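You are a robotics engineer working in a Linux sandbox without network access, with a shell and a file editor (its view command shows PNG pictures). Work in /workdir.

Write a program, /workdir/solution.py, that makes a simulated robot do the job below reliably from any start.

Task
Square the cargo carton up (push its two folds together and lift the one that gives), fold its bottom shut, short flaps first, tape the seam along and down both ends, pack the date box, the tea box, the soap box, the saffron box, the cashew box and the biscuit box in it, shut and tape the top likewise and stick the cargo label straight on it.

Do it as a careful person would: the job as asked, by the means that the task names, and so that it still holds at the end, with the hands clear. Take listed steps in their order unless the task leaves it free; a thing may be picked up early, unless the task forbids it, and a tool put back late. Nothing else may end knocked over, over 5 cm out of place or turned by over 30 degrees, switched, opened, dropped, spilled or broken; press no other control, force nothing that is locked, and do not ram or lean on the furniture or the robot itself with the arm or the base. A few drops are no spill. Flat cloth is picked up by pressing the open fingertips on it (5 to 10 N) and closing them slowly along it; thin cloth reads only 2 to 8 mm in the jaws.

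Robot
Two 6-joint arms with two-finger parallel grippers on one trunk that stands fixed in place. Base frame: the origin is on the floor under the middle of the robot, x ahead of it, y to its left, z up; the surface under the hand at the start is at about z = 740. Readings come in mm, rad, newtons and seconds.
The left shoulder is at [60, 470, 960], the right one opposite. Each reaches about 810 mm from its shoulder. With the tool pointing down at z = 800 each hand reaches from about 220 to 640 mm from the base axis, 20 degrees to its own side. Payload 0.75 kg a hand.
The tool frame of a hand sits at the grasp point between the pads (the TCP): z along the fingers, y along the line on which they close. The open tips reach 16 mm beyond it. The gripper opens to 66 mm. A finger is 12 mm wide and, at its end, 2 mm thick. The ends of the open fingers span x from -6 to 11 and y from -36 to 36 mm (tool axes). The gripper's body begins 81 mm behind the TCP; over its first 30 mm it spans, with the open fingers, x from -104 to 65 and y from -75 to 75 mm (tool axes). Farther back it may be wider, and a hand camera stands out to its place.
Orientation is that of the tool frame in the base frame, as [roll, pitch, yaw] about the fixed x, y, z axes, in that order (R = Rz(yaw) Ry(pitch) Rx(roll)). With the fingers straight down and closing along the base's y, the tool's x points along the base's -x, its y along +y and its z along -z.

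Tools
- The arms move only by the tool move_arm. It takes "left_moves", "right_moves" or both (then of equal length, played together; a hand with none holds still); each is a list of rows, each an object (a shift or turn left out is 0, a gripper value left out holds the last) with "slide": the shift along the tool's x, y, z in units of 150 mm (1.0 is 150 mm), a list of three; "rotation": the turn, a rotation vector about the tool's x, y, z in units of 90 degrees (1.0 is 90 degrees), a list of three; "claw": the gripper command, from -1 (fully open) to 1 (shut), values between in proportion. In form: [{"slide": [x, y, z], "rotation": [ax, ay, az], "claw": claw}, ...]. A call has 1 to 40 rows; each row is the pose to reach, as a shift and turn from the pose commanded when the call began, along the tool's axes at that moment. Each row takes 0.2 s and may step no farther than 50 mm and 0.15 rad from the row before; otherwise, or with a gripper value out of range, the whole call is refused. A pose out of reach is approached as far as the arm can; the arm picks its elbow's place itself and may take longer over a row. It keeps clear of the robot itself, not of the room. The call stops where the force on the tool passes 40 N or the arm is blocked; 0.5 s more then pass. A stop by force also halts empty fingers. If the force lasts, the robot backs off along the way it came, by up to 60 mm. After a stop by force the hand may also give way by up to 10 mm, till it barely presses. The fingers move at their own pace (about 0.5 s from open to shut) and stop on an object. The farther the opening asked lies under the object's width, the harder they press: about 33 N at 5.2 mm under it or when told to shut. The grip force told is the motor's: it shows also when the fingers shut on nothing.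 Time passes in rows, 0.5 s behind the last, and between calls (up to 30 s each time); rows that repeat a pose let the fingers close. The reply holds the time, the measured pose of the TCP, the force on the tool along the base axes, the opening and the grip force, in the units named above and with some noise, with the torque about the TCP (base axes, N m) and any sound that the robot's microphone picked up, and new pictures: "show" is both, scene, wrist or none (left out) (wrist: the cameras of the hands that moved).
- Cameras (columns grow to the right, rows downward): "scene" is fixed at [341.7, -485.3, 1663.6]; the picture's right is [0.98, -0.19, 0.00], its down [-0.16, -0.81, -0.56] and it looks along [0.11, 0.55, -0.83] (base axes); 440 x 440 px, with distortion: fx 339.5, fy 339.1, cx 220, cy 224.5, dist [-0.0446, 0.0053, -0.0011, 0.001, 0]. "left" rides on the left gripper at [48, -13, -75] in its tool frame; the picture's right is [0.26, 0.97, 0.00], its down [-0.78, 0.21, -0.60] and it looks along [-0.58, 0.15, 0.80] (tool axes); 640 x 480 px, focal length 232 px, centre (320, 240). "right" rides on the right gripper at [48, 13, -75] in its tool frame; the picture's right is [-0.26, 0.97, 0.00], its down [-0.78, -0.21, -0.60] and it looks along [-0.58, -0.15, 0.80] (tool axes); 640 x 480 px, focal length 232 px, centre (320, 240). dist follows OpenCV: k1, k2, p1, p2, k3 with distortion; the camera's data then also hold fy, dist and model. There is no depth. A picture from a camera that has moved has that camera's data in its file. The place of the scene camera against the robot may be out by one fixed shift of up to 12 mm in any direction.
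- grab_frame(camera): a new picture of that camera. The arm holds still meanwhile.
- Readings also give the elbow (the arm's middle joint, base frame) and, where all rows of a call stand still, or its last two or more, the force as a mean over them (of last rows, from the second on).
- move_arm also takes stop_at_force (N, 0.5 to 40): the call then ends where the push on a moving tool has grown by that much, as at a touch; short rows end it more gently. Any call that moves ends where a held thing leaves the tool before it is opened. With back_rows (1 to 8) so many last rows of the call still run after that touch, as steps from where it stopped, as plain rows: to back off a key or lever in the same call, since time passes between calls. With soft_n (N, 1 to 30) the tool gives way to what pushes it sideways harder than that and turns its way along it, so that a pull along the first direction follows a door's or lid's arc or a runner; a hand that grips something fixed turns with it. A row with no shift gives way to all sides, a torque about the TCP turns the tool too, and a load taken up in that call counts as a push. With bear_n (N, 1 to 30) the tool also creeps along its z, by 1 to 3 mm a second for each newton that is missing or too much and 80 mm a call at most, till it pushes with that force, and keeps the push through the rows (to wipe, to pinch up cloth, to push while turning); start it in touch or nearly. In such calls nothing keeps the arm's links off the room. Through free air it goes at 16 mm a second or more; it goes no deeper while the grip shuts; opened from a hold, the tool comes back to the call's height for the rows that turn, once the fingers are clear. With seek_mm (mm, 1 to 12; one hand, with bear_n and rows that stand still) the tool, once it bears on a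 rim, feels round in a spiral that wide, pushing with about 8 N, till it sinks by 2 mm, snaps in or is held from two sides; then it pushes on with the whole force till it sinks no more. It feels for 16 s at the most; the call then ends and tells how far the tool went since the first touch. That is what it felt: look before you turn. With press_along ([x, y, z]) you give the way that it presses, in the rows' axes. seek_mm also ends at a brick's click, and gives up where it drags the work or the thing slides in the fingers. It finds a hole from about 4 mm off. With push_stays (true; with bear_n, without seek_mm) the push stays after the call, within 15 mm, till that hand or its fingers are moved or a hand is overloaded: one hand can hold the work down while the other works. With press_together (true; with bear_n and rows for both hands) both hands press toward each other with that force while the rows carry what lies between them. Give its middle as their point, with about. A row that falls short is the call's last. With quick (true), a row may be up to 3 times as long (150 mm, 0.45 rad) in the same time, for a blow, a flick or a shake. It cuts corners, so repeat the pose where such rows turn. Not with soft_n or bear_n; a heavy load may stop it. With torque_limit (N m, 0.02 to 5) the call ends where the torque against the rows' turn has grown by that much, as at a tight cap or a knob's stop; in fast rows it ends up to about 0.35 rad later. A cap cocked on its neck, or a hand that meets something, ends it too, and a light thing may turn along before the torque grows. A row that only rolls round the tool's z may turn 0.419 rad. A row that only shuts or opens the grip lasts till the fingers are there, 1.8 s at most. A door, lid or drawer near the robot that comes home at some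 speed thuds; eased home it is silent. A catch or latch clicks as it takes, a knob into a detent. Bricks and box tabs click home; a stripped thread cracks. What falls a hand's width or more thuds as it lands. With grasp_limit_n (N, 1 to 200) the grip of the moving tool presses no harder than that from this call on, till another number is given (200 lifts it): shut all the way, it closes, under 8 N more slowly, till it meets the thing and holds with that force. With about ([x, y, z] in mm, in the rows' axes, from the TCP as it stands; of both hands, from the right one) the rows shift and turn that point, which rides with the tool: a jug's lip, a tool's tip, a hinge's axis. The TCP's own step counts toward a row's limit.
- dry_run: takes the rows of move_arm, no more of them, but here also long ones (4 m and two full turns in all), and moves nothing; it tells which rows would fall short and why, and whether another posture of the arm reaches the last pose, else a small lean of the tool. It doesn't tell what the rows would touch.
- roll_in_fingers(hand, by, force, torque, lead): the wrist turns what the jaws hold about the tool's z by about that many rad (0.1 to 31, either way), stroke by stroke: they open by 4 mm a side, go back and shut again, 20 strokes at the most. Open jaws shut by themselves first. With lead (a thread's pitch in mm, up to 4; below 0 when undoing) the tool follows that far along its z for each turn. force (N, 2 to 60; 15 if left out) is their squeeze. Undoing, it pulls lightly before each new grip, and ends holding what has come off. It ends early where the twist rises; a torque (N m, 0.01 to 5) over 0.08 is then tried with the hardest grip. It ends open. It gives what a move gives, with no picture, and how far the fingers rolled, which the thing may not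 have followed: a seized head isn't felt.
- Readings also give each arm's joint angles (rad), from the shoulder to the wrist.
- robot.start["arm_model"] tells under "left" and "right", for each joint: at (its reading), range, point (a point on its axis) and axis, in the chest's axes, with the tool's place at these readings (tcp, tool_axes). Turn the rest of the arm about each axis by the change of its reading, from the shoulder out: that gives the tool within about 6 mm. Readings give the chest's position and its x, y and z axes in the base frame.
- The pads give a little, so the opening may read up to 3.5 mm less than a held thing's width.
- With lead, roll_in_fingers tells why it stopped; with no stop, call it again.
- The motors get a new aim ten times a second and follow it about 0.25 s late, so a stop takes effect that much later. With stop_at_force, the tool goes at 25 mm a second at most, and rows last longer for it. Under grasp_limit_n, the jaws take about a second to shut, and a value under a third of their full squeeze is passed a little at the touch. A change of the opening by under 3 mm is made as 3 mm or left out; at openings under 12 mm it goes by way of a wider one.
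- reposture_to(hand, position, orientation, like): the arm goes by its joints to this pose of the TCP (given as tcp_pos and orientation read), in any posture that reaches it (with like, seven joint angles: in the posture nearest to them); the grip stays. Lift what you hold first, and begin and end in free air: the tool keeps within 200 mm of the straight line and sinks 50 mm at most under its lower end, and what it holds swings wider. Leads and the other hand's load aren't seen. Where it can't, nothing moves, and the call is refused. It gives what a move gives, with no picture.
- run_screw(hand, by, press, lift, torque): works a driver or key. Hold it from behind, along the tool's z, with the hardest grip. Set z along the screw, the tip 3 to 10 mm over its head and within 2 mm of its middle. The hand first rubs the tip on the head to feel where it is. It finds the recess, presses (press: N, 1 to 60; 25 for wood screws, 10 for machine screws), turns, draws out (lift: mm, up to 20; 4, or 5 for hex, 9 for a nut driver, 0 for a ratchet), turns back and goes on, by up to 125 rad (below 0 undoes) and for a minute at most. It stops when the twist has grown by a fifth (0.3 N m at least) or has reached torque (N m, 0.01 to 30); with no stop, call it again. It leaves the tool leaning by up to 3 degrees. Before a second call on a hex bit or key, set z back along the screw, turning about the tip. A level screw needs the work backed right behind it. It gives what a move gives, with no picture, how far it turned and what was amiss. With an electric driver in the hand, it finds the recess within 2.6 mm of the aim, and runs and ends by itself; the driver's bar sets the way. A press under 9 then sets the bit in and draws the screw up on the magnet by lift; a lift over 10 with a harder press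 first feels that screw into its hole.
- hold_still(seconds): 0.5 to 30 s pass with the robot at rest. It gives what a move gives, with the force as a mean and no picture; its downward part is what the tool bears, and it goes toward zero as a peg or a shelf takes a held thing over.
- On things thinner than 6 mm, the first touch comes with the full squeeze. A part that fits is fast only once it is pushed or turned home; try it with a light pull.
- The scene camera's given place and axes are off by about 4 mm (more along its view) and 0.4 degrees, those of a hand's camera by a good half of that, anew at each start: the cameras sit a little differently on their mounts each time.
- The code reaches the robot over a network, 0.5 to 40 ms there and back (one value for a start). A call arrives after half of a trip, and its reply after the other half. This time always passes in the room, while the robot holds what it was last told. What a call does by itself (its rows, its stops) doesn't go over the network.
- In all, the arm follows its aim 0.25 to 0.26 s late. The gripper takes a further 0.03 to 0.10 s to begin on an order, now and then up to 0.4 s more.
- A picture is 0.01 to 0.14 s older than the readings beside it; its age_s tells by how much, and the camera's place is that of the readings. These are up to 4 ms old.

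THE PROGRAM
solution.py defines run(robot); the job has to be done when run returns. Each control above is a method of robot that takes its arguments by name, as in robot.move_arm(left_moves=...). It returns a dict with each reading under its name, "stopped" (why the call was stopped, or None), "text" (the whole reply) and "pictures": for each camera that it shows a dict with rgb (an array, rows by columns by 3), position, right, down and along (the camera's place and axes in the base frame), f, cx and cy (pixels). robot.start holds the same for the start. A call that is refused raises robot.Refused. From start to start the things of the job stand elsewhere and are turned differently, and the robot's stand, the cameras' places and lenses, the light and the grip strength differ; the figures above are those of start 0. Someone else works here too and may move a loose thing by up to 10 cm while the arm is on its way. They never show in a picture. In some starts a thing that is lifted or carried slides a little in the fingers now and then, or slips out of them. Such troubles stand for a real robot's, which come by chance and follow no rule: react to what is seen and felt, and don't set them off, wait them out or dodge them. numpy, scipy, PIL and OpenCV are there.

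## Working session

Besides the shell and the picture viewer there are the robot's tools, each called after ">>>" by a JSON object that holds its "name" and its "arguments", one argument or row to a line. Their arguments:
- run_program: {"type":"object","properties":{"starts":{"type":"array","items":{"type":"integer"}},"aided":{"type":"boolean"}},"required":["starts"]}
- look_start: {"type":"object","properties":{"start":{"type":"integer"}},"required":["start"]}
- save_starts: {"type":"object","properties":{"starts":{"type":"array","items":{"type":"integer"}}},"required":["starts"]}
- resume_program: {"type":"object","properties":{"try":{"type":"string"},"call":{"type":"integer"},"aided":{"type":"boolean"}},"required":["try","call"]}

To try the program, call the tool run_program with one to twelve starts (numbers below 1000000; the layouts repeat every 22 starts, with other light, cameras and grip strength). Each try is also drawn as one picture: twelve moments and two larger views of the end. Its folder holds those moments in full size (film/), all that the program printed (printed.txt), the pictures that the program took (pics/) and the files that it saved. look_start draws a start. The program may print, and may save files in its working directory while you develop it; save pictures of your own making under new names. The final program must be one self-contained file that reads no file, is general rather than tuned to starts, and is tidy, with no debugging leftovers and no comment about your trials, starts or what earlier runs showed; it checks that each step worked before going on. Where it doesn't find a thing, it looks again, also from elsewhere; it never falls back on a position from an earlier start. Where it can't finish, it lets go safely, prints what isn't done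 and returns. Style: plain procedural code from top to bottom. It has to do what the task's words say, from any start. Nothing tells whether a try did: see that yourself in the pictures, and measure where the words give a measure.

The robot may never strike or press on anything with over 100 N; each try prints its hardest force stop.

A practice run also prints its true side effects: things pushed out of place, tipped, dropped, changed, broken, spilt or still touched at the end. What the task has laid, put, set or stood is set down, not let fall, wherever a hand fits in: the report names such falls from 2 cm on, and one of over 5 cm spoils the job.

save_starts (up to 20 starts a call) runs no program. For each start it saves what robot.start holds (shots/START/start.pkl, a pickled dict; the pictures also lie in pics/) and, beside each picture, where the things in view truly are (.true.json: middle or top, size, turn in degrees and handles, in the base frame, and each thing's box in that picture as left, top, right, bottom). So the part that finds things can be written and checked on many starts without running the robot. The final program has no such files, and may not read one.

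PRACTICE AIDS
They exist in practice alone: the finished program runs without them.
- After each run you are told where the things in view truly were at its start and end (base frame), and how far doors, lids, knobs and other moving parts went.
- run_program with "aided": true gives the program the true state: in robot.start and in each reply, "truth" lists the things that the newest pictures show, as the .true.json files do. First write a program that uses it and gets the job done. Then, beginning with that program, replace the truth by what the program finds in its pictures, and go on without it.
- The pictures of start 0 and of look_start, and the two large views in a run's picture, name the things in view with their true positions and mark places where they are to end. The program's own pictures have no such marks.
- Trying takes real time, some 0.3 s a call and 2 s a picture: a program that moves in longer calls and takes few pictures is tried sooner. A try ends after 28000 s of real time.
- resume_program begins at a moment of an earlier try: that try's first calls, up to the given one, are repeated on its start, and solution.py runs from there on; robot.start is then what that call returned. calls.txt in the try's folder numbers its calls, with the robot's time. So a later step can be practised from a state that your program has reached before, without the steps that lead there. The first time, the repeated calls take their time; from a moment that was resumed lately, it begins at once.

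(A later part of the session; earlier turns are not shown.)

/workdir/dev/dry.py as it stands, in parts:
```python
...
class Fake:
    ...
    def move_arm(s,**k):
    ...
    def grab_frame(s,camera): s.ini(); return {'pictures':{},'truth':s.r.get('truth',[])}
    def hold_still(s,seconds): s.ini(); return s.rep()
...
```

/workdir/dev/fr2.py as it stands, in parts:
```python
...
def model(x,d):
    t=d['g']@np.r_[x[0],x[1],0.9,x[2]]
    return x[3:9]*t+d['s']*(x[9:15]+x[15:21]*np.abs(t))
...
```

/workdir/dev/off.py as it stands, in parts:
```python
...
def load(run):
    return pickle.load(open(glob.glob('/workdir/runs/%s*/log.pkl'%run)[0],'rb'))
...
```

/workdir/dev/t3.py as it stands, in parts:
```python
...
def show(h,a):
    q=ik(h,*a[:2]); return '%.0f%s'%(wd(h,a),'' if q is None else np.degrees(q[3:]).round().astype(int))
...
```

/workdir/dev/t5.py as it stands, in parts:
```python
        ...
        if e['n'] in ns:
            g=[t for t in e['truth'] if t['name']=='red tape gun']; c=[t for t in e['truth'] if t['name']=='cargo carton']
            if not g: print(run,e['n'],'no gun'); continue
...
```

View /workdir/v.png

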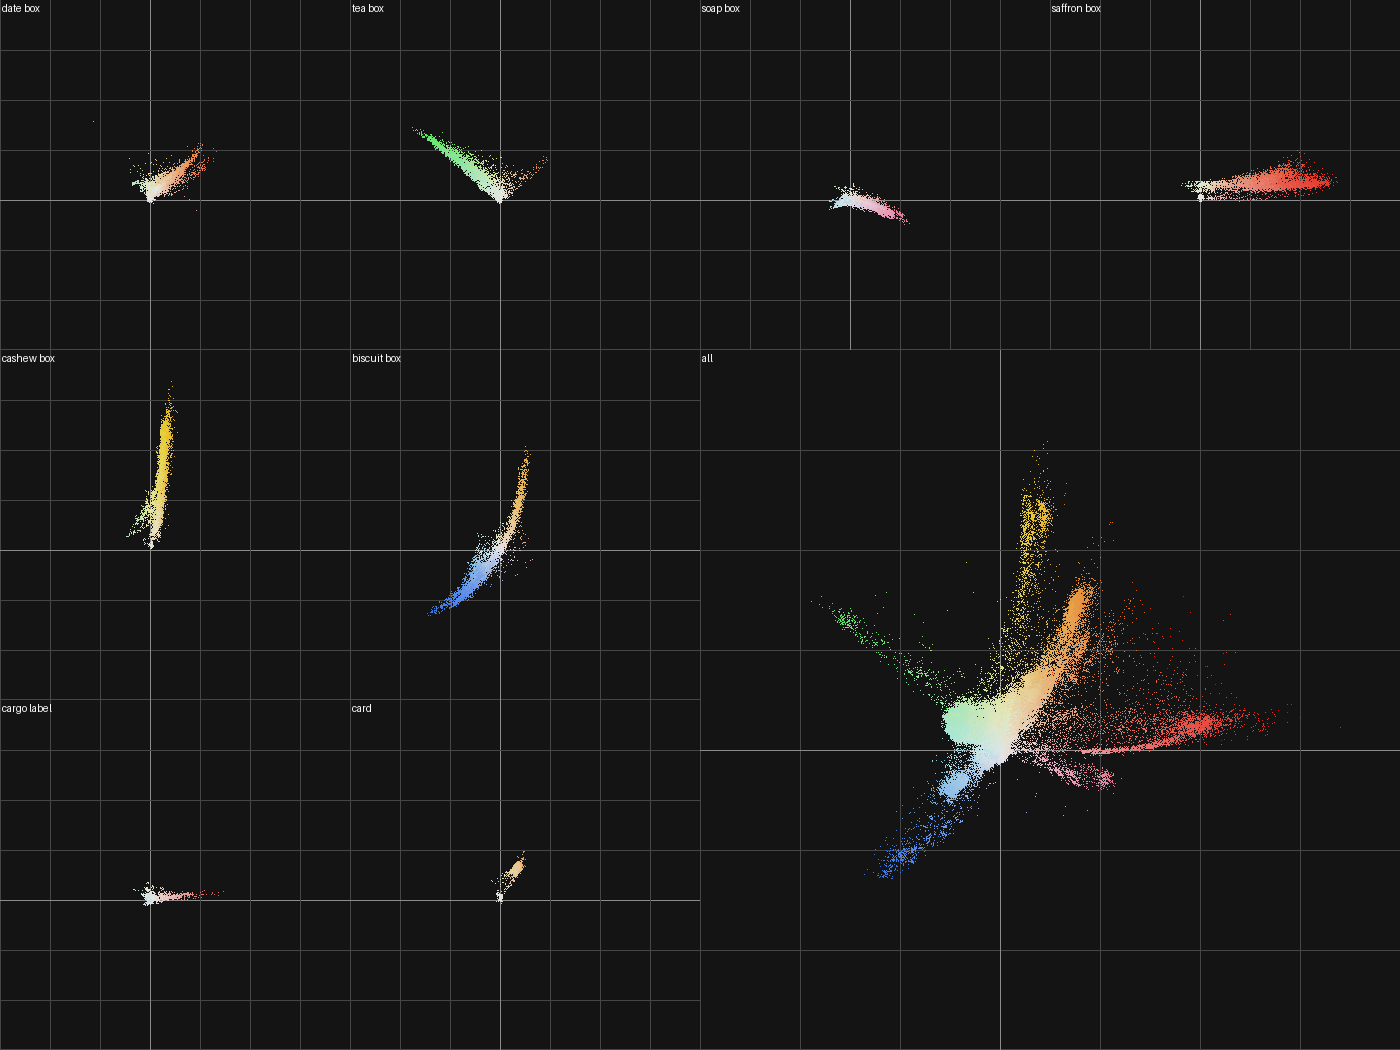

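```bash
mkdir -p /workdir/src; cd /workdir/src; cat > p1.py <<'E'
"""Sets up, packs, tapes and labels the cargo carton.

Lengths are in mm, angles in degrees, forces in N, all in the base frame unless said otherwise.
A pose is (point, axes, push): where the tool is to be and the force that it is to exert there.
A block is (middle, axes, half sizes); every thing is modelled as a list of blocks.
The carton's frame has x along the seam and z towards the flaps that are being worked on.
Its sides are numbered 0 (end at +x), 1 (long, at +y), 2 (end at -x) and 3 (long, at -y).
"""
import math

import cv2
import numpy as np
from scipy.optimize import least_squares
from scipy.spatial.transform import Rotation

HANDS = ('left', 'right')
TABLE = 740.0
UP = np.array([0.0, 0.0, 1.0])
NO_PUSH = np.zeros(3)

LINK = {}      # the robot and its last reply
ARM = {}       # for each hand: what it was told, where it is meant to be, what it carries
CAL = {'left': np.zeros(12), 'right': np.zeros(12), 'scene': np.zeros(6)}  # joint and camera offsets
CAST = {'left': (0, 0), 'right': (0, 0), 'scene': (0, 0)}                  # colour cast of each camera
ROOM = {}      # the blocks that the arms keep clear of, by name
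PLACE = {}     # x, y and heading of the loose things
CARTON = {}    # middle, axes, skew and flap angles of the carton
GUN = {}       # roller and axes of the tape gun in the right tool's frame


# ---------------------------------------------------------------- geometry

def sin(angle):
    return math.sin(math.radians(angle))


def cos(angle):
    return math.cos(math.radians(angle))


def atan2(y, x):
    return math.degrees(math.atan2(y, x))


def wrap(angle, period=360):
    return (angle + period / 2) % period - period / 2


def norm(v):
    return float(np.linalg.norm(v))


def unit(v):
    return np.asarray(v, float) / norm(v)


def rx(a):
    return np.array([[1, 0, 0], [0, cos(a), -sin(a)], [0, sin(a), cos(a)]])


def ry(a):
    return np.array([[cos(a), 0, sin(a)], [0, 1, 0], [-sin(a), 0, cos(a)]])


def rz(a):
    return np.array([[cos(a), -sin(a), 0], [sin(a), cos(a), 0], [0, 0, 1]])


def turn(vector):
    return Rotation.from_rotvec(np.radians(vector)).as_matrix()


def turn_of(axes):
    return np.degrees(Rotation.from_matrix(axes).as_rotvec())


def heading(axes):
    return atan2(axes[1, 0], axes[0, 0])


def frame(z, x):
    """Axes with this z, and with x as near to the given one as can be."""
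    z = unit(z)
    x = unit(x - z * np.dot(x, z))
    return np.column_stack([x, np.cross(z, x), z])


def tilted(azimuth, tilt, roll=0.0):
    """A tool that points down and by tilt towards the azimuth."""
    return rz(azimuth) @ ry(180 - tilt) @ rz(roll)


def at(point, axes, spot=(0, 0, 0), push=NO_PUSH):
    """The pose that puts a spot of the tool on a point."""
    return np.asarray(point, float) - axes @ np.asarray(spot, float), axes, np.asarray(push, float)


def moved(pose, shift):
    return pose[0] + shift, pose[1], NO_PUSH


def between(a, b, share):
    axes = a[1] @ turn(turn_of(a[1].T @ b[1]) * share)
    return a[0] + (b[0] - a[0]) * share, axes, a[2] + (b[2] - a[2]) * share


def steps_between(a, b, step, swing):
    return max(1, math.ceil(max(norm(b[0] - a[0]) / step, norm(turn_of(a[1].T @ b[1])) / swing, norm(b[2] - a[2]) / 2)))


def block(middle, axes, half):
    return np.asarray(middle, float), axes, np.asarray(half, float)


def placed(blocks, place):
    """Blocks given round a point of the table, put at (x, y, heading)."""
    axes = rz(place[2])
    return [(axes @ c + [place[0], place[1], TABLE], axes @ R, half) for c, R, half in blocks]


def distances(points, blocks):
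    """How far each point is from the nearest block; below zero inside."""
    c, R, half = (np.array(x) for x in zip(*blocks))
    d = np.abs(np.einsum('nbi,bij->nbj', points[:, None] - c, R)) - half
    return (np.linalg.norm(np.maximum(d, 0), axis=2) + np.minimum(d.max(2), 0)).min(1)


def need(condition, trouble):
    if not condition:
        raise RuntimeError(trouble)


# ---------------------------------------------------------------- the arms' kinematics

MIRROR = {'left': -1.0, 'right': 1.0}
SHOULDER = {'left': np.array([60.0, 470, 960]), 'right': np.array([60.0, -470, 960])}
UPPER_ARM, FOREARM, HAND = np.array([59.55, 0, 300]), 300.0, 199.7
LIMITS = np.array([[-174, 174], [-103, 69], [12, 177], [-174, 174], [-104, 125], [-174, 174]])
JOINT_COST = np.array([1.5, 1.5, 1.2, 0.5, 0.7, 0.3])


def chain(hand, q):
    """Elbow, wrist, tool point and tool axes."""
    s = MIRROR[hand]
    elbow = SHOULDER[hand] + rz(s * q[0]) @ ry(q[1]) @ UPPER_ARM
    fore = rz(s * q[0]) @ ry(q[1] + q[2])
    wrist = elbow + fore[:, 2] * FOREARM
    axes = fore @ rz(s * q[3]) @ ry(q[4]) @ rz(s * q[5])
    return elbow, wrist, wrist + axes[:, 2] * HAND, axes


def forward(hand, q):
    return chain(hand, q)[2:] + (NO_PUSH,)


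def postures(hand, pose):
    """All joint angles that reach a pose."""
    s, upper = MIRROR[hand], norm(UPPER_ARM)
    w = pose[0] - pose[1][:, 2] * HAND - SHOULDER[hand]
    c = (w @ w - upper ** 2 - FOREARM ** 2) / (2 * upper * FOREARM)
    if abs(c) > 1:
        return []
    bend, crank = math.degrees(math.acos(c)), atan2(UPPER_ARM[0], UPPER_ARM[2])
    q0 = s * atan2(w[1], w[0])
    q1 = atan2(math.hypot(w[0], w[1]), w[2]) - atan2(FOREARM * sin(bend), upper + FOREARM * c) - crank
    q2 = bend + crank
    M = (rz(s * q0) @ ry(q1 + q2)).T @ pose[1]
    both = [np.array([q0, q1, q2, s * atan2(f * M[1, 2], f * M[0, 2]), f * atan2(math.hypot(M[0, 2], M[1, 2]), M[2, 2]),
                      s * atan2(f * M[2, 1], -f * M[2, 0])]) for f in (1, -1)]
    return [q for q in both if np.all(q >= LIMITS[:, 0]) and np.all(q <= LIMITS[:, 1])]


def follow(hand, q, poses):
    """The joint angles along the poses, going on from q; None if the arm cannot follow."""
    run = []
    for pose in poses:
        options = [pose[3]] if len(pose) > 3 else postures(hand, pose)
        options = [o for o in options if np.abs(o - q).max() < 80]
        if not options:
            return None
        q = min(options, key=lambda o: np.abs(o - q).sum())
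        run.append(q)
    return np.array(run)


def strain(run):
    """How far a run of joint angles gets into the straight wrist, the straight elbow or the joints' ends."""
    near_end = np.maximum(LIMITS[:, 0] + 10 - run, run - LIMITS[:, 1] + 10).max()
    return max(0, near_end) + max(0, 16 - np.abs(run[:, 4]).min()) + max(0, 28 - run[:, 2].min())


def best_run(hand, poses):
    """Cost and joint angles of the easiest way to follow the poses."""
    best = (np.inf, None)
    for q in postures(hand, poses[0]):
        run = follow(hand, q, poses)
        if run is not None:
            now = ARM[hand]['q']
            cost = np.abs(q - now) @ JOINT_COST / 60 + (q[4] * now[4] < 0) + 2 * strain(run)
            best = min(best, (cost, run), key=lambda x: x[0])
    return best


def jacobian(hand, q):
    s = MIRROR[hand]
    elbow, wrist, point, axes = chain(hand, q)
    waist = rz(s * q[0])
    fore = waist @ ry(q[1] + q[2])
    ways = [s * UP, waist[:, 1], waist[:, 1], s * fore[:, 2], (fore @ rz(s * q[3]))[:, 1], s * axes[:, 2]]
    pivots = [SHOULDER[hand], SHOULDER[hand], elbow, wrist, wrist, wrist]
    return np.column_stack([np.r_[np.cross(a, point - o) / 1000, a] for a, o in zip(ways, pivots)])


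def corrected(hand, q, point, axes, offsets):
    """Where something on the hand truly is, given where the motors put it and the joints' offsets."""
    read, true = forward(hand, q), forward(hand, q + offsets[:6])
    change = true[1] @ read[1].T
    return true[0] + change @ (point - read[0]), change @ axes


# ---------------------------------------------------------------- moving the soft arms

STIFFNESS = np.radians([90, 250, 220, 70, 70, 30])          # N m per degree
SAG = np.array([0, 0.117, 0.127, 0.57, 0.32, 0.3])          # degrees per N m of the arm's own weight
RUB = np.array([0.28, 0.12, 0.13, 0.11, 0.145, 0.28])       # degrees lost to friction
RUB_LOADED = np.array([0.03, 0.062, 0.068, 0.14, 0.05, 0])  # more of that per N m


def joints(hand):
    return np.degrees(np.delete(np.array(LINK['reply'][hand + '_joint angles'], float), 2))


def read_pose(hand):
    reply = LINK['reply']
    return at(reply[hand + '_tcp_pos'], Rotation.from_euler('xyz', reply[hand + '_orientation']).as_matrix())


def pose_of(hand):
    return at(*corrected(hand, joints(hand), *read_pose(hand)[:2], CAL[hand]))


def aim_of(hand):
    return ARM[hand]['aim']


def gap_of(hand):
    return LINK['reply'][hand + '_finger_gap']


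def resync(hand):
    """Take the measured pose as the commanded one, as the robot does after a stop."""
    ARM[hand].update(sent=read_pose(hand), aim=pose_of(hand), q=joints(hand) + CAL[hand][:6], asked=joints(hand),
                     way=np.zeros(6), lost=True, anchored=False)


def own_weight(hand, q, J):
    elbow, wrist, point, axes = chain(hand, q)
    torque = np.zeros(6)
    for where, mass, n in ((elbow, 0.92, 2), (wrist, 0.84, 3), (wrist + axes @ [-7, 0, 100], 0.9, 6)):
        weight = -9.81 * mass * UP
        torque[:n] += (J.T @ np.r_[weight, np.cross((where - point) / 1000, weight)])[:n]
    return torque


def motor_pose(hand, q, pose):
    """The command that gets the tool to a pose in spite of offsets, sag, load and friction."""
    arm, J = ARM[hand], jacobian(hand, q)
    lift = arm['weight'] * UP
    effort = J.T @ np.r_[pose[2] + lift, np.cross(pose[1] @ arm['lever'] / 1000, lift)]
    weight = own_weight(hand, q, J)
    asked = q - CAL[hand][:6] + effort / STIFFNESS - SAG * weight
    arm.update(way=np.clip(arm['way'] + (asked - arm['asked']) / 0.17, -1, 1), asked=asked, q=q, aim=pose[:3])
    return forward(hand, asked + arm['way'] * (RUB + RUB_LOADED * np.abs(weight - 0.7 * effort)))


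def anchor(hand):
    """After a move through free air, put the miss down to the commanded pose."""
    arm = ARM[hand]
    if arm['anchored']:
        return
    gain = 1.0 if arm['lost'] else 0.65
    read, meant = read_pose(hand), forward(hand, arm['q'] - CAL[hand][:6])
    arm.update(sent=at(arm['sent'][0] + gain * (read[0] - meant[0]), turn(gain * turn_of(read[1] @ meant[1].T)) @ arm['sent'][1]),
               asked=arm['asked'] + gain * (joints(hand) + CAL[hand][:6] - arm['q']), lost=False, anchored=True)


def row_for(hand, pose, gap):
    point, axes = ARM[hand]['sent'][:2]
    row = {'slide': list(axes.T @ (pose[0] - point) / 150), 'rotation': list(turn_of(axes.T @ pose[1]) / 90)}
    if gap is not None:
        row['claw'] = float(np.clip(1 - gap / 33, -1, 1))
    return row


def play(paths, gaps=None, free=False, **options):
    """Send the hands along equally long lists of poses. Returns False if the robot cut the move short."""
    count = len(next(iter(paths.values())))
    gaps = {hand: gap if isinstance(gap, list) else [gap] * count for hand, gap in {**dict.fromkeys(paths), **(gaps or {})}.items()}
    runs = {hand: follow(hand, ARM[hand]['q'], path) for hand, path in paths.items()}
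    need(all(run is not None for run in runs.values()), 'a pose is out of reach')
    rows, last = [], {hand: ARM[hand]['sent'] for hand in paths}
    for i in range(count):
        goal = {hand: motor_pose(hand, runs[hand][i], paths[hand][i]) for hand in paths}
        n = max(steps_between(last[hand], goal[hand], 49, 8.4) for hand in paths)
        rows += [(i, {hand: between(last[hand], goal[hand], (k + 1) / n) for hand in paths}) for k in range(n)]
        last = goal
    for first in range(0, len(rows), 40):
        part = rows[first:first + 40]
        moves = {hand + '_moves': [row_for(hand, row[hand], gaps[hand][i]) for i, row in part] for hand in paths}
        reply = LINK['reply'] = LINK['robot'].move_arm(**moves, **options)
        for hand in paths:
            ARM[hand].update(sent=part[-1][1][hand], anchored=False)
        if reply['stopped'] or 'out of reach' in reply['text']:
            for hand in paths:
                resync(hand)
            if 'left the tool' not in (reply['stopped'] or '') or any(len(ARM[hand]['held']) for hand in paths):
                return False
            i = part[int(reply['stopped'].split('row ')[1].split()[0]) - 1][0]
            return play({hand: paths[hand][i:] for hand in paths}, {hand: gaps[hand][i:] for hand in paths}, free, **options)
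    if free:
        for hand in paths:
            anchor(hand)
    return True


def glide_both(stations, gaps=None, step=12, free=False):
    """Move in straight lines; the hands pass each station, a dict of poses, together."""
    now = {hand: aim_of(hand) for hand in stations[0]}
    paths = {hand: [] for hand in now}
    for station in stations:
        n = max(steps_between(now[hand], station[hand], step, 5.7) for hand in now)
        for hand in now:
            paths[hand] += [between(now[hand], station[hand], (k + 1) / n) for k in range(n)]
        now = station
    return play(paths, gaps, free)


def glide(hand, *poses, gap=None, step=12, free=False):
    return glide_both([{hand: pose} for pose in poses], {hand: gap}, step, free)


def grip(hand, gap, **options):
    return play({hand: [aim_of(hand)] * 4}, {hand: gap}, **options)


def wait(seconds):
    LINK['reply'] = LINK['robot'].hold_still(seconds=seconds)


def settle(*hands):
    """Trim out what is left of the miss of hands that are in free air."""
    for _ in range(2):
        off = [hand for hand in hands if norm(pose_of(hand)[0] - aim_of(hand)[0]) > 2
               or norm(turn_of(pose_of(hand)[1].T @ aim_of(hand)[1])) > 0.6]
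        if not off:
            return
        for hand in off:
            anchor(hand)
        play({hand: [aim_of(hand)] for hand in off}, free=True)


def carry(hand, balls=(), weight=0.0, lever=(0, 0, 0)):
    """Note what a hand holds: balls (x, y, z, radius) round it and its weight, in the tool's frame."""
    ARM[hand].update(held=np.array(balls, float).reshape(-1, 4), weight=weight, lever=np.array(lever, float))


# ---------------------------------------------------------------- routes clear of the room

GRIPPER = [(0, y, -95, 23) for y in (-58, -29, 0, 29, 58)] + [(-68, 0, -102, 26), (-95, 0, -108, 28), (0, 0, -130, 34),
                                                              (0, 0, -165, 34), (0, 0, -200, 36)]
FINGER = [(2, 1, 11, 6), (2, 3, -4, 9), (1, 5, -22, 13), (8, 9, -44, 14), (-7, 9, -44, 14), (13, 12, -66, 16), (-13, 12, -66, 16)]
BEAM = [block((-15, 0, 808), np.eye(3), (200, 700, 25))] + [block(SHOULDER[hand] - 70 * UP, np.eye(3), (60, 60, 70)) for hand in HANDS]


def balls_of(hand, q, gap):
    """Middles and radii of balls that cover the forearm, the hand and what it holds."""
    elbow, wrist, point, axes = chain(hand, q)
    fingers = [(x, s * (gap / 2 + y), z, r) for s in (-1, 1) for x, y, z, r in FINGER]
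    tool = np.vstack([GRIPPER, (52, 13 * MIRROR[hand], -84, 21), fingers, ARM[hand]['held']])
    forearm = elbow + np.outer(np.linspace(0, 0.88, 8), wrist - elbow)
    return np.vstack([point + tool[:, :3] @ axes.T, forearm]), np.r_[tool[:, 3], np.full(8, 38.0)]


def room_for(hand, q, gap, without=()):
    """The least distance from the arm to the room, its own stand and (unless left out) the other arm."""
    middles, radii = balls_of(hand, q, gap)
    blocks = BEAM + [b for name, thing in ROOM.items() if name not in without for b in thing]
    least = (distances(middles, blocks) - radii).min()
    other = HANDS[hand == 'left']
    if other not in without:
        others, sizes = balls_of(other, ARM[other]['q'], gap_of(other))
        least = min(least, (np.linalg.norm(middles[:, None] - others, axis=2) - radii[:, None] - sizes).min() - 10)
    return least


def joint_line(hand, q0, q1):
    """Poses along a straight line in the joints; the wrist is turned before or after it passes straight."""
    stops = [q0, q1]
    b0, b1 = q0[4] - CAL[hand][4], q1[4] - CAL[hand][4]
    if b0 * b1 < 0:
        a, b = (q0 + (q1 - q0) * np.clip((b0 - np.sign(b0) * e) / (b0 - b1), 0, 1) for e in (10, -10))
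        before, after = max(abs(b0) - 10, 1e-6), max(abs(b1) - 10, 1e-6)
        a[[3, 5]] = b[[3, 5]] = (q0 + (q1 - q0) * before / (before + after))[[3, 5]]
        straight, e = (a + b) / 2, np.sign(b0) * 3.5 * np.eye(6)[4]
        straight[4] = CAL[hand][4]
        stops = [q0, a, straight + e, straight - e, b, q1]
    path = []
    for a, b in zip(stops, stops[1:]):
        poses = [forward(hand, q) for q in np.linspace(a, b, 7)]
        length = max(max(norm(v[0] - u[0]) / 32, norm(turn_of(u[1].T @ v[1])) / 6.3) for u, v in zip(poses, poses[1:]))
        n = max(1, math.ceil(max(6 * length, np.abs(b - a).max() / 11)))
        path += [forward(hand, q) + (q,) for q in np.linspace(a, b, n + 1)[1:]]
    return path


def route(hand, goal, gap):
    """A short path to the joint angles that keeps 30 mm from everything, or as much as its ends allow."""
    start, dice = ARM[hand]['q'], np.random.default_rng(0)
    ends = [(q, room_for(hand, q, gap) - 3) for q in (start, goal)]
    best = (np.inf, None, 0)
    for attempt in range(400):
        spread = min(0.15 + attempt / 150, 1.0)
        shares = ((0.5,), (0.15, 0.85), (0.1,), (0.9,))[attempt % 4] if attempt else ()
        vias = [start + (goal - start) * f + spread * dice.normal([0, -23, 0, 0, 0, 0], [23, 17, 23, 34, 29, 29]) for f in shares]
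        if vias and strain(np.array(vias)) > 0:
            continue
        stops = [start] + vias + [goal]
        path = [pose for a, b in zip(stops, stops[1:]) for pose in joint_line(hand, a, b)]
        short = 0
        for pose in path:
            wanted = min([30] + [room + 0.9 * np.abs(pose[3] - q) @ JOINT_COST for q, room in ends])
            short = max(short, wanted - room_for(hand, pose[3], gap))
            if 10 * short + len(path) >= best[0]:
                break
        else:
            best = (10 * short + len(path), path, short)
        if best[2] == 0 and (attempt == 0 or attempt > 30):
            break
    need(best[2] < 28, 'the %s arm has no free way' % hand)
    return best[1]


def travel(hand, *poses, gap=None):
    """Go through free air to the first pose, in a posture from which the others can be followed."""
    run = best_run(hand, poses)[1]
    need(run is not None, 'a pose is out of the %s arm\'s reach' % hand)
    for _ in range(3):
        if play({hand: route(hand, run[0], max(gap or 0, gap_of(hand)))}, {hand: gap}, free=True):
            return True
        if 'left the tool' in (LINK['reply']['stopped'] or ''):
            return False
    need(norm(pose_of(hand)[0] - poses[0][0]) < 25, 'the %s arm is held up' % hand)
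    return True


def park(hand):
    travel(hand, at((300, -430 * MIRROR[hand], 1030), tilted(0, 0)))


E
cat > p2.py <<'E'
# ---------------------------------------------------------------- pictures

# hue, its tolerance, least and most saturation, from the logarithms of red / green and green / blue
COLOURS = {'table': (147, 28, 0.1, 0.4), 'card': (61, 19, 0.19, 0.64), 'tape': (61, 13, 0.6, 1.4), 'brown': (58, 20, 0.19, 1.4),
           'red': (8, 14, 0.5, 9), 'date': (42, 12, 0.33, 1.1), 'tea': (140, 18, 0.45, 9), 'soap': (-17, 15, 0.2, 0.7),
           'saffron': (8, 14, 0.5, 9), 'cashew': (82, 10, 0.6, 9), 'biscuit': (-132, 20, 0.38, 9)}


def ramp(x, zero, one):
    return np.clip((x - zero) / (one - zero), 0, 1)


def view_of(name, picture):
    """A picture with its camera's data and its hue and saturation, freed of the cast that the table shows."""
    soft = cv2.GaussianBlur(picture['rgb'].astype(np.float32), (0, 0), 0.7) + 6
    rg, gb, light = np.log(soft[..., 0] / soft[..., 1]), np.log(soft[..., 1] / soft[..., 2]), soft.max(2) - 6
    table = (rg < -0.08) & (rg > -0.4) & (gb > -0.05) & (gb < 0.3) & (light > 60)
    if table.sum() > 6000:
        CAST[name] = (np.median(rg[table]) + 0.2, np.median(gb[table]) - 0.13)
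        light = light * 130 / np.clip(np.percentile(light[table], 75), 90, 190)
    rg, gb = rg - CAST[name][0], gb - CAST[name][1]
    return {'name': name, 'soft': soft, 'light': light, 'hue': np.degrees(np.arctan2(gb, rg)), 'sat': np.hypot(rg, gb),
            'eye': np.array(picture['position'], float), 'axes': np.column_stack([picture['right'], picture['down'], picture['along']]),
            'focus': np.array([picture['f'], picture.get('fy', picture['f'])]), 'centre': np.array([picture['cx'], picture['cy']]) - 0.5,
            'lens': np.array(picture.get('dist', np.zeros(5)), float), 'q': joints(name) if name in HANDS else None}


def shoot(*names):
    return [view_of(name, LINK['robot'].grab_frame(camera=name)['pictures'][name]) for name in names]


def colour(view, name):
    """How much each pixel is of a colour, from 0 to 1."""
    if name not in view:
        sat, light = view['sat'], view['light']
        if name == 'white':
            view[name] = ramp(sat, 0.15, 0.09) * ramp(light, 95, 135)
        elif name == 'dark':
            view[name] = ramp(sat, 0.2, 0.13) * ramp(light, 105, 85)
        else:
            hue, tolerance, least, most = COLOURS[name]
            view[name] = (ramp(np.abs(wrap(view['hue'] - hue)), tolerance + 4, tolerance - 4) * ramp(light, 15, 30)
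                          * ramp(sat, 0.85 * least, 1.15 * least) * ramp(sat, 1.1 * most, 0.9 * most))
    return view[name]


def paint(view, names):
    return np.minimum(sum(colour(view, name) for name in names), 1).astype(np.float32)


def camera(view, cal=None):
    """The true place and axes of a view's camera."""
    offsets = (cal or CAL)[view['name']]
    eye, axes = view['eye'], view['axes']
    if view['name'] in HANDS:
        eye, axes = corrected(view['name'], view['q'], eye, axes, offsets)
    return eye + axes @ offsets[-6:-3], axes @ turn(offsets[-3:])


def project(view, points, cam=None):
    eye, axes = cam or camera(view)
    c = (points - eye) @ axes
    depth = np.maximum(c[..., 2], 1e-3)
    x, y = c[..., 0] / depth, c[..., 1] / depth
    k1, k2, p1, p2, k3 = view['lens']
    r = np.minimum(x * x + y * y, 2.0)
    grow = 1 + r * (k1 + r * (k2 + r * k3))
    if k1:
        x, y = x * grow + 2 * p1 * x * y + p2 * (r + 2 * x * x), y * grow + p1 * (r + 2 * y * y) + 2 * p2 * x * y
    return np.where(c[..., 2:] > 15, np.stack([x, y], -1) * view['focus'] + view['centre'], -1e4)


def sample(image, pixels):
    """The image at these pixels, zero outside it."""
    flat = np.clip(pixels, -1e4, 1e4).astype(np.float32).reshape(-1, 2)
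    padded = np.vstack([flat, np.zeros((256 - len(flat) % 256, 2), np.float32)]).reshape(-1, 256, 2)
    values = cv2.remap(image.astype(np.float32, copy=False), padded[..., 0], padded[..., 1], cv2.INTER_LINEAR)
    return values.reshape((-1,) + image.shape[2:])[:len(flat)].reshape(pixels.shape[:-1] + image.shape[2:])


def look(hand, eye, target):
    """Take the hand's camera to eye, or near it, aim it just past the fingers at target and take a picture."""
    mount, past_fingers = (48, 13 * MIRROR[hand], -75), frame((-0.12, 0, 1), (1, 0, 0))
    for nearer, higher in ((0, 0), (0, 40), (50, 0), (50, 60), (110, 60), (110, 130)):
        spot = eye + nearer * unit(SHOULDER[hand] - eye) + higher * UP
        poses = [at(spot, frame(target - spot, (1, 0.01, 0)) @ rz(roll) @ past_fingers.T, mount) for roll in range(0, 360, 15)]
        for (cost, run), pose in sorted(((best_run(hand, [pose]), pose) for pose in poses), key=lambda x: x[0][0]):
            if run is not None and strain(run) == 0 and room_for(hand, run[0], 66) > 22:
                travel(hand, pose, gap=None if len(ARM[hand]['held']) else 66)
                return shoot(hand)
    return []


# ---------------------------------------------------------------- fitting models to pictures

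def on_blocks(blocks, marks, shift=0):
    """The points of marks: rows of block number, place in the block, way along its edge, way outwards."""
    c, R, half = (np.array(x)[marks[:, 0].astype(int)] for x in zip(*blocks))
    return c + np.einsum('nij,nj->ni', R, marks[:, 1:4] * half + shift)


def covered(blocks, eye, points, within=np.inf):
    """Whether a block lies on the ray from eye through each point, within so many times the point's distance."""
    hit = np.zeros(len(points), bool)
    for c, R, half in blocks:
        start, way = (eye - c) @ R, (points - eye) @ R + 1e-9
        a, b = (-half - start) / way, (half - start) / way
        enter, leave = np.minimum(a, b).max(1), np.maximum(a, b).min(1)
        hit |= (enter < leave) & (enter > 0) & (enter < within)
    return hit


def outline(blocks, eye, spacing):
    """Marks on the outline of the blocks as seen from eye."""
    marks = []
    for number, (c, R, half) in enumerate(blocks):
        seen_from = (eye - c) @ R
        for k in np.flatnonzero(half >= 4):
            i, j = (k + 1) % 3, (k + 2) % 3
            for si, sj in ((1, 1), (1, -1), (-1, 1), (-1, -1)):
                if (si * seen_from[i] > half[i]) != (sj * seen_from[j] > half[j]):
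                    n = max(2, int(2 * half[k] / spacing))
                    edge = np.zeros((n, 10))
                    edge[:, [0, 1 + i, 1 + j, 4 + k, 7 + i, 7 + j]] = number, si, sj, 1, si, sj
                    edge[:, 1 + k] = (2 * np.arange(n) + 1) / n - 1
                    marks.append(edge)
    marks = np.vstack(marks)
    return marks[~covered(blocks, eye, on_blocks(blocks, marks, marks[:, 7:] * 2.5))]


def outline_pixels(view, cam, blocks, spacing):
    """The outline's marks, their pixels and the outward directions there."""
    marks = outline(blocks, cam[0], spacing)
    pixels, along, out = (project(view, on_blocks(blocks, marks, shift), cam) for shift in (0, marks[:, 4:7], marks[:, 7:]))
    normals = (along - pixels)[:, ::-1] * [1, -1]
    normals *= np.sign(((out - pixels) * normals).sum(1))[:, None] / (np.linalg.norm(normals, axis=1, keepdims=True) + 1e-9)
    return marks, pixels, normals


def find_edges(view, cam, blocks, masks, reach, spacing):
    """For each mark of the outline, the nearest change from the inside to the outside colour within reach."""
    marks, pixels, normals = outline_pixels(view, cam, blocks, spacing)
    offsets = np.arange(-reach - 5, reach + 5.1)
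    inner, outer = (sample(mask, pixels[:, None] + offsets[:, None] * normals[:, None]) for mask in masks)
    n = len(offsets) - 10
    score = np.minimum(sum(inner[:, k:k + n] for k in (1, 2, 3)), sum(outer[:, k:k + n] for k in (7, 8, 9))) / 3
    best = np.argmax(score - 0.15 * np.abs(offsets[5:-5]) / reach, 1)
    found = score[np.arange(len(best)), best] > 0.7
    marks, normals, pixels = marks[found], normals[found], (pixels + normals * offsets[5 + best][:, None])[found]
    fine = np.arange(-4.5, 4.6, 0.5)
    shades = sample(view['soft'], pixels[:, None] + fine[:, None] * normals[:, None])
    change = np.maximum(np.einsum('nkc,nc->nk', np.diff(shades, axis=1), shades[:, -3:].mean(1) - shades[:, :3].mean(1)), 0) ** 3
    return marks, normals, pixels + normals * ((change @ (fine[1:] - 0.25)) / (change.sum(1) + 1e-9))[:, None]


def fit(views, model, guess, doubt, masks, reaches, spacing=8.0, cameras=None):
    """The values near guess for which the blocks of model(values) have the outline that the views show."""
    guess, doubt = np.array(guess, float), np.array(doubt, float)
    fixed = [camera(view) for view in views]
    cameras = cameras or (lambda values: fixed)
    sides = [masks(view) for view in views]
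    change = np.zeros(len(guess))
    for reach in reaches:
        values = guess + change * doubt
        edges = [find_edges(view, cam, model(values), side, reach, spacing) for view, cam, side in zip(views, cameras(values), sides)]

        def misses(trial):
            blocks = model(guess + trial * doubt)
            miss = np.concatenate([((project(view, on_blocks(blocks, marks), cam) - pixels) * normals).sum(1)
                                   for view, cam, (marks, normals, pixels) in zip(views, cameras(guess + trial * doubt), edges)])
            return np.r_[np.sign(miss) * np.sqrt(np.log1p((miss / (0.15 * reach + 0.3)) ** 2)) / 2, trial]

        change = least_squares(misses, change, max_nfev=12).x
    return guess + change * doubt


def agreement(views, blocks, masks, spacing=8.0):
    """The share of the outline that the views bear out, of all that they show of it."""
    right = wrong = 0
    for view in views:
        inside, outside = masks(view)
        marks, pixels, normals = outline_pixels(view, camera(view), blocks, spacing)
        inner, outer = pixels - 3.5 * normals, pixels + 3.5 * normals
        right += np.minimum(sample(inside, inner), sample(outside, outer)).sum()
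        wrong += np.maximum(sample(outside, inner), sample(inside, outer)).sum()
    return right / (right + wrong + 4)


def search(views, blocks, shade, headings, centre=(520, 0), radius=(380, 760)):
    """The place (x, y, heading) on the table at which the blocks lie most on, and least beside, the shade."""
    extent = max(norm(c[:2]) + norm((np.abs(R) @ half)[:2]) for c, R, half in blocks)
    cell = 4.0 if extent < 120 else 7.0
    low = min(c[2] - np.abs(R[2]) @ half for c, R, half in blocks)
    high = max(c[2] + np.abs(R[2]) @ half for c, R, half in blocks)
    margin = math.ceil((extent + 20) / cell)

    def grid(middle, cells, z):
        x, y = np.meshgrid(*(m + cell * np.arange(-n, n + 1) for m, n in zip(middle, cells)), indexing='ij')
        return np.stack([x, y, np.full_like(x, z)], -1)

    heights = np.linspace(low + 1, high - 1, 1 + min(3, int((high - low) / 15)))[::-1]
    cells = [int(r / cell) + margin for r in radius]
    plans = []
    for z in heights:
        pixels = [project(view, grid(centre, cells, TABLE + z)) for view in views]
        seen = sum(sample(1 - 0.9 * colour(view, 'dark'), p) for view, p in zip(views, pixels))
        plans.append((sum(sample(shade(view), p) for view, p in zip(views, pixels)) / (seen + 0.3)).astype(np.float32))
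    best = (-np.inf, None)
    for angle in headings:
        away = np.array([distances(grid((0, 0), (margin, margin), z).reshape(-1, 3) @ rz(angle), blocks) for z in heights])
        on, beside = away < cell / 2, (away > cell) & (away < 20)
        kernels = (on / on.sum() - 0.5 * beside / beside.sum()).reshape(-1, 2 * margin + 1, 2 * margin + 1).astype(np.float32)
        score = sum(cv2.filter2D(plan, -1, kernel) for plan, kernel in zip(plans, kernels))[margin:-margin, margin:-margin]
        spot = np.unravel_index(np.argmax(score), score.shape)
        if score[spot] > best[0]:
            best = (score[spot], np.r_[centre + cell * (np.array(spot) + margin - cells), angle])
    return best[1]


# ---------------------------------------------------------------- the things

BOXES = {'date': (100, 55, 36), 'tea': (90, 52, 40), 'soap': (85, 52, 30),
         'saffron': (60, 45, 22), 'cashew': (85, 50, 38), 'biscuit': (95, 48, 35)}
LABEL_HEIGHT = 75.0
LABEL = [block((0, 0, LABEL_HEIGHT), np.eye(3), (57, 38, 0.2))]
FEEDER = [block((24, 0, 37), np.eye(3), (62, 60, 38))]
LEAFLET = [block((66, 0, 133), ry(26.5), (0.5, 210, 148))]
HUB, ROLLER = np.array([125, 26.4, 0]), np.array([230.4, -35, 0])  # from the middle of the gun's handle
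HANDLE = [block((0, 0, 0), np.eye(3), (65, 9.5, 15.5))]
ROLL = [block(HUB, rz(a), (53.5, 7, 25)) for a in range(0, 180, 15)]
NOSE = [block((205, -22, 0), rz(-25), (38, 16, 29))]
GUN_HEIGHT = 29.0
LYING = np.array([[0.0, 0, -1], [1, 0, 0], [0, -1, 0]])  # the carton's axes while its bottom faces the robot
FLAT_SKEW = 88.0


def side_of(skew, k):
    """Side k of the carton in its own frame: middle, outward way, half length and half height."""
    s = 1 if k < 2 else -1
    if k % 2:
        out, middle = np.array([0.0, s, 0]), s * 85 * np.array([sin(skew), cos(skew), 0])
    else:
        out, middle = s * np.array([cos(skew), -sin(skew), 0]), np.array([s * 120.0, 0, 0])
    return middle + 1.75 * out, out, (85, 120)[k % 2], (46.8, 50.8)[k % 2]


def carton_blocks(middle, axes, skew, upper=(0, 0, 0, 0), lower=(0, 0, 0, 0)):
    """Walls and flaps; a flap is at 0 degrees in line with its wall and at 90 when shut."""
    blocks = []
    for k in range(4):
        wall, out, length, height = side_of(skew, k)
        along = np.array([-out[1], out[0], 0])
        blocks.append(block(middle + axes @ wall, axes @ np.column_stack([out, along, UP]), (1.75, length, height)))
        for s, angle in ((1, upper[k]), (-1, lower[k])):
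            way, face = s * cos(angle) * UP - sin(angle) * out, s * sin(angle) * UP + cos(angle) * out
            flap = wall + s * height * UP + 43 * way + 1.75 * (face - out)
            blocks.append(block(middle + axes @ flap, axes @ np.column_stack([s * face, along, way]), (1.75, length - 2, 43)))
    return blocks


def lying(x, y, angle, skew):
    """Middle, axes and skew of the carton when it lies on the long wall whose middle is at x, y."""
    axes = rz(angle) @ LYING
    return np.array([x, y, TABLE + 1.75]) - axes @ side_of(skew, 1)[0], axes, skew


def box_blocks(size):
    return [block((0, 0, size[2] / 2), np.eye(3), np.array(size) / 2)]


def gun_blocks(parts):
    return [(c + GUN_HEIGHT * UP, R, half) for c, R, half in parts]


def on_table(view):
    """Masks for the inside and outside of anything coloured that stands on the table."""
    return 1 - paint(view, ('table', 'dark')), colour(view, 'table')


def card_on_table(view):
    return colour(view, 'brown'), colour(view, 'table')


def card_in_room(view):
    return colour(view, 'brown'), paint(view, ('table', 'white'))


def gun_on_table(view):
    return paint(view, ('red', 'tape')), colour(view, 'table')


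def white_on_rest(view):
    return colour(view, 'white'), 1 - colour(view, 'white')


def white_on_table(view):
    return colour(view, 'white'), colour(view, 'table')


def find(views, blocks, colours, masks, headings, near=None):
    """Place of a thing and how well the views bear it out: looked for at near first, then all over the table."""
    def shade(view):
        return paint(view, colours) - masks(view)[1]

    best = (0.0, None)
    for area in ((near[:2], (24, 24)), (near[:2], (130, 130)), ()) if near is not None else ((),):
        place = search(views, blocks, shade, headings, *area)
        place = fit(views, lambda values: placed(blocks, values), place, (10, 10, 10), masks, (10, 5, 3), 5.0)
        best = max(best, (agreement(views, placed(blocks, place), masks, 5.0), place), key=lambda x: x[0])
        if best[0] > 0.75:
            break
    return best


E
cat > /tmp/t1.py <<'E'
import pickle,glob,json,time,sys
exec(open('/workdir/src/p1.py').read()); exec(open('/workdir/src/p2.py').read())
np.set_printoptions(precision=1,suppress=True,linewidth=200)
def oldcal(c):
    for h in HANDS: CAL[h]=np.r_[np.degrees(c[h][:6]),c[h][6:9],np.degrees(c[h][9:])]
    CAL['scene']=np.r_[c['scene'][:3],np.degrees(c['scene'][3:])]
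def oldviews(L,ns=None,tag=None):
    V=[]
    for e in L:
        if (ns is None or e['n'] in ns) and (tag is None or e['tag']==tag):
            LINK['reply']=e
            for n,p in e['cams'].items(): V.append(view_of(n,p)); V[-1]['n']=e['n']
    return V
E
cat > /tmp/a.py <<'E'
exec(open('/tmp/t1.py').read())
for s in (0,3,9,18):
    L=pickle.load(open('/workdir/runs/072_start%d/log.pkl'%s,'rb')); oldcal(L[-1]['cal']); T={}
    for e in L[:27]: T.update({t['name']:t for t in e.get('truth',[])})
    V=oldviews(L,tag='cal'); Lv=[v for v in V if v['name']!='right']; Rv=[v for v in V if v['name']!='left']
    def rep(n,r,tn,off=0,per=180):
        t=T.get(tn); print(s,n,'%.2f'%r[0],r[1],t and np.r_[r[1][:2]-t['centre'][:2],wrap(r[1][2]-t['yaw']-off,per)],'%.1fs'%(time.time()-t0))
    for n,sz in BOXES.items(): t0=time.time(); rep(n,find(Lv,box_blocks(sz),(n,),on_table,range(0,180,10)),n+' box')
    t0=time.time(); rep('label',find(Rv,LABEL,('white',),white_on_rest,range(-60,61,10)),'cargo label',90)
    t0=time.time(); rep('gun',find(Rv,gun_blocks(HANDLE+ROLL),('red','tape'),gun_on_table,range(0,360,10)),'red tape gun'); print(T.get('red tape gun',{}).get('handles'))
    t0=time.time(); rep('leaf',find(V,LEAFLET,('white',),white_on_table,range(-40,41,5)),'leaflet')
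E
python3 /tmp/a.py
```

```text
0 date 0.89 [352.1 340.6 104.6] [5.1 1.6 0.6] 0.8s
0 tea 0.83 [360.3 494.9  93. ] [8.3 0.9 3. ] 0.6s
0 soap 0.82 [663.  162.2  98.6] [6.  1.2 0.6] 0.6s
0 saffron 0.98 [485.4 332.9 133.3] [5.4 1.9 0.3] 0.5s
0 cashew 0.96 [611.6 280.9  -6. ] [ 6.6  1.9 -1. ] 0.7s
0 biscuit 0.92 [540.7 549.1  86.7] [ 7.7  2.1 -0.3] 0.6s
0 label 0.55 [ 363.5 -310.8   24.7] [ 3.5 -0.8 -0.3] 0.3s
0 gun 0.78 [ 747.1 -478.8   92.6] [ 27.1 -90.8   0.6] 1.9s
[[741.0, -480.0, 769.0]]
0 leaf 0.89 [748.1   7.5   6.4] None 0.9s
3 date 0.97 [519.7 504.2   3.2] [-1.3  0.2  1.2] 0.6s
3 tea 0.66 [238.1 522.1  -3. ] [-0.9 -2.9  3. ] 0.6s
3 soap 0.86 [245.3 329.1   8.9] [-2.7  3.1 -1.1] 0.6s
3 saffron 0.53 [ 524.6 -535.3   87.9] [  166.6 -1074.3    63.9] 0.4s
3 cashew 0.86 [581.  353.1 161.2] [-2.   1.1  0.2] 0.5s
3 biscuit 0.92 [381.6 345.2  33.1] [-3.4  1.2 -0.9] 0.5s
3 label 0.57 [ 265.6 -265.7    0.1] [-4.4 -0.7  0.1] 0.2s
3 gun 0.50 [ 594.7 -231.9  221.2] [ 71.7 139.1 -38.8] 1.6s
[[524.0, -466.0, 769.0]]
3 leaf 0.82 [631.8  50.2  -0.1] [-97.2   0.2  89.9] 0.7s
9 date 0.95 [371.5 331.9 163. ] [0.5 2.9 2. ] 0.6s
9 tea 0.88 [529.2 340.2  -2.4] [ 152.2 -122.8  -11.4] 0.6s
9 soap 0.89 [561.1 526.1  -1.4] [-0.9  5.1  1.6] 0.6s
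9 saffron 0.95 [668.3 221.6  65.6] [3.3 6.6 0.6] 0.4s
9 cashew 0.96 [526.6 339.1  -2.6] [1.6 5.1 0.4] 0.6s
9 biscuit 0.84 [581.2 443.3  16.6] [0.2 6.3 1.6] 0.6s
9 label 0.58 [ 377.1 -265.4    0.4] [ 7.1 -0.4  0.4] 0.2s
9 gun 0.55 [ 709.2 -232.1  219.5] [ 86.2 138.9 -40.5] 1.8s
[[624.0, -466.0, 769.0]]
9 leaf 0.91 [741.6  54.5   1.1] [-87.4   4.5 -88.9] 0.9s
18 date 0.96 [322.9 340.3  96.7] [-8.1  6.3  0.7] 0.8s
18 tea 0.38 [628.7 461.2 -19.9] [ 17.7  19.2 -85.9] 0.7s
18 soap 0.91 [301.  456.4  25.2] [-7.   6.4 -1.8] 0.7s
18 saffron 0.95 [501.6 346.8 105.2] [-7.4  4.8 -0.8] 0.4s
18 cashew 0.94 [611.1 311.4  98.8] [-7.9  4.4 -0.2] 0.6s
18 biscuit 0.94 [445.8 479.7 159. ] [-6.2  4.7 -1. ] 0.7s
18 label 0.51 [ 283.8 -284.8  -10.9] [-8.2  1.2  0.1] 0.3s
18 gun 0.84 [ 531.1 -477.9   88.2] [  5.1 -87.9   0.2] 2.0s
[[540.0, -484.0, 769.0]]
18 leaf 0.86 [679.2 -71.3   1.3] None 1.0s
```

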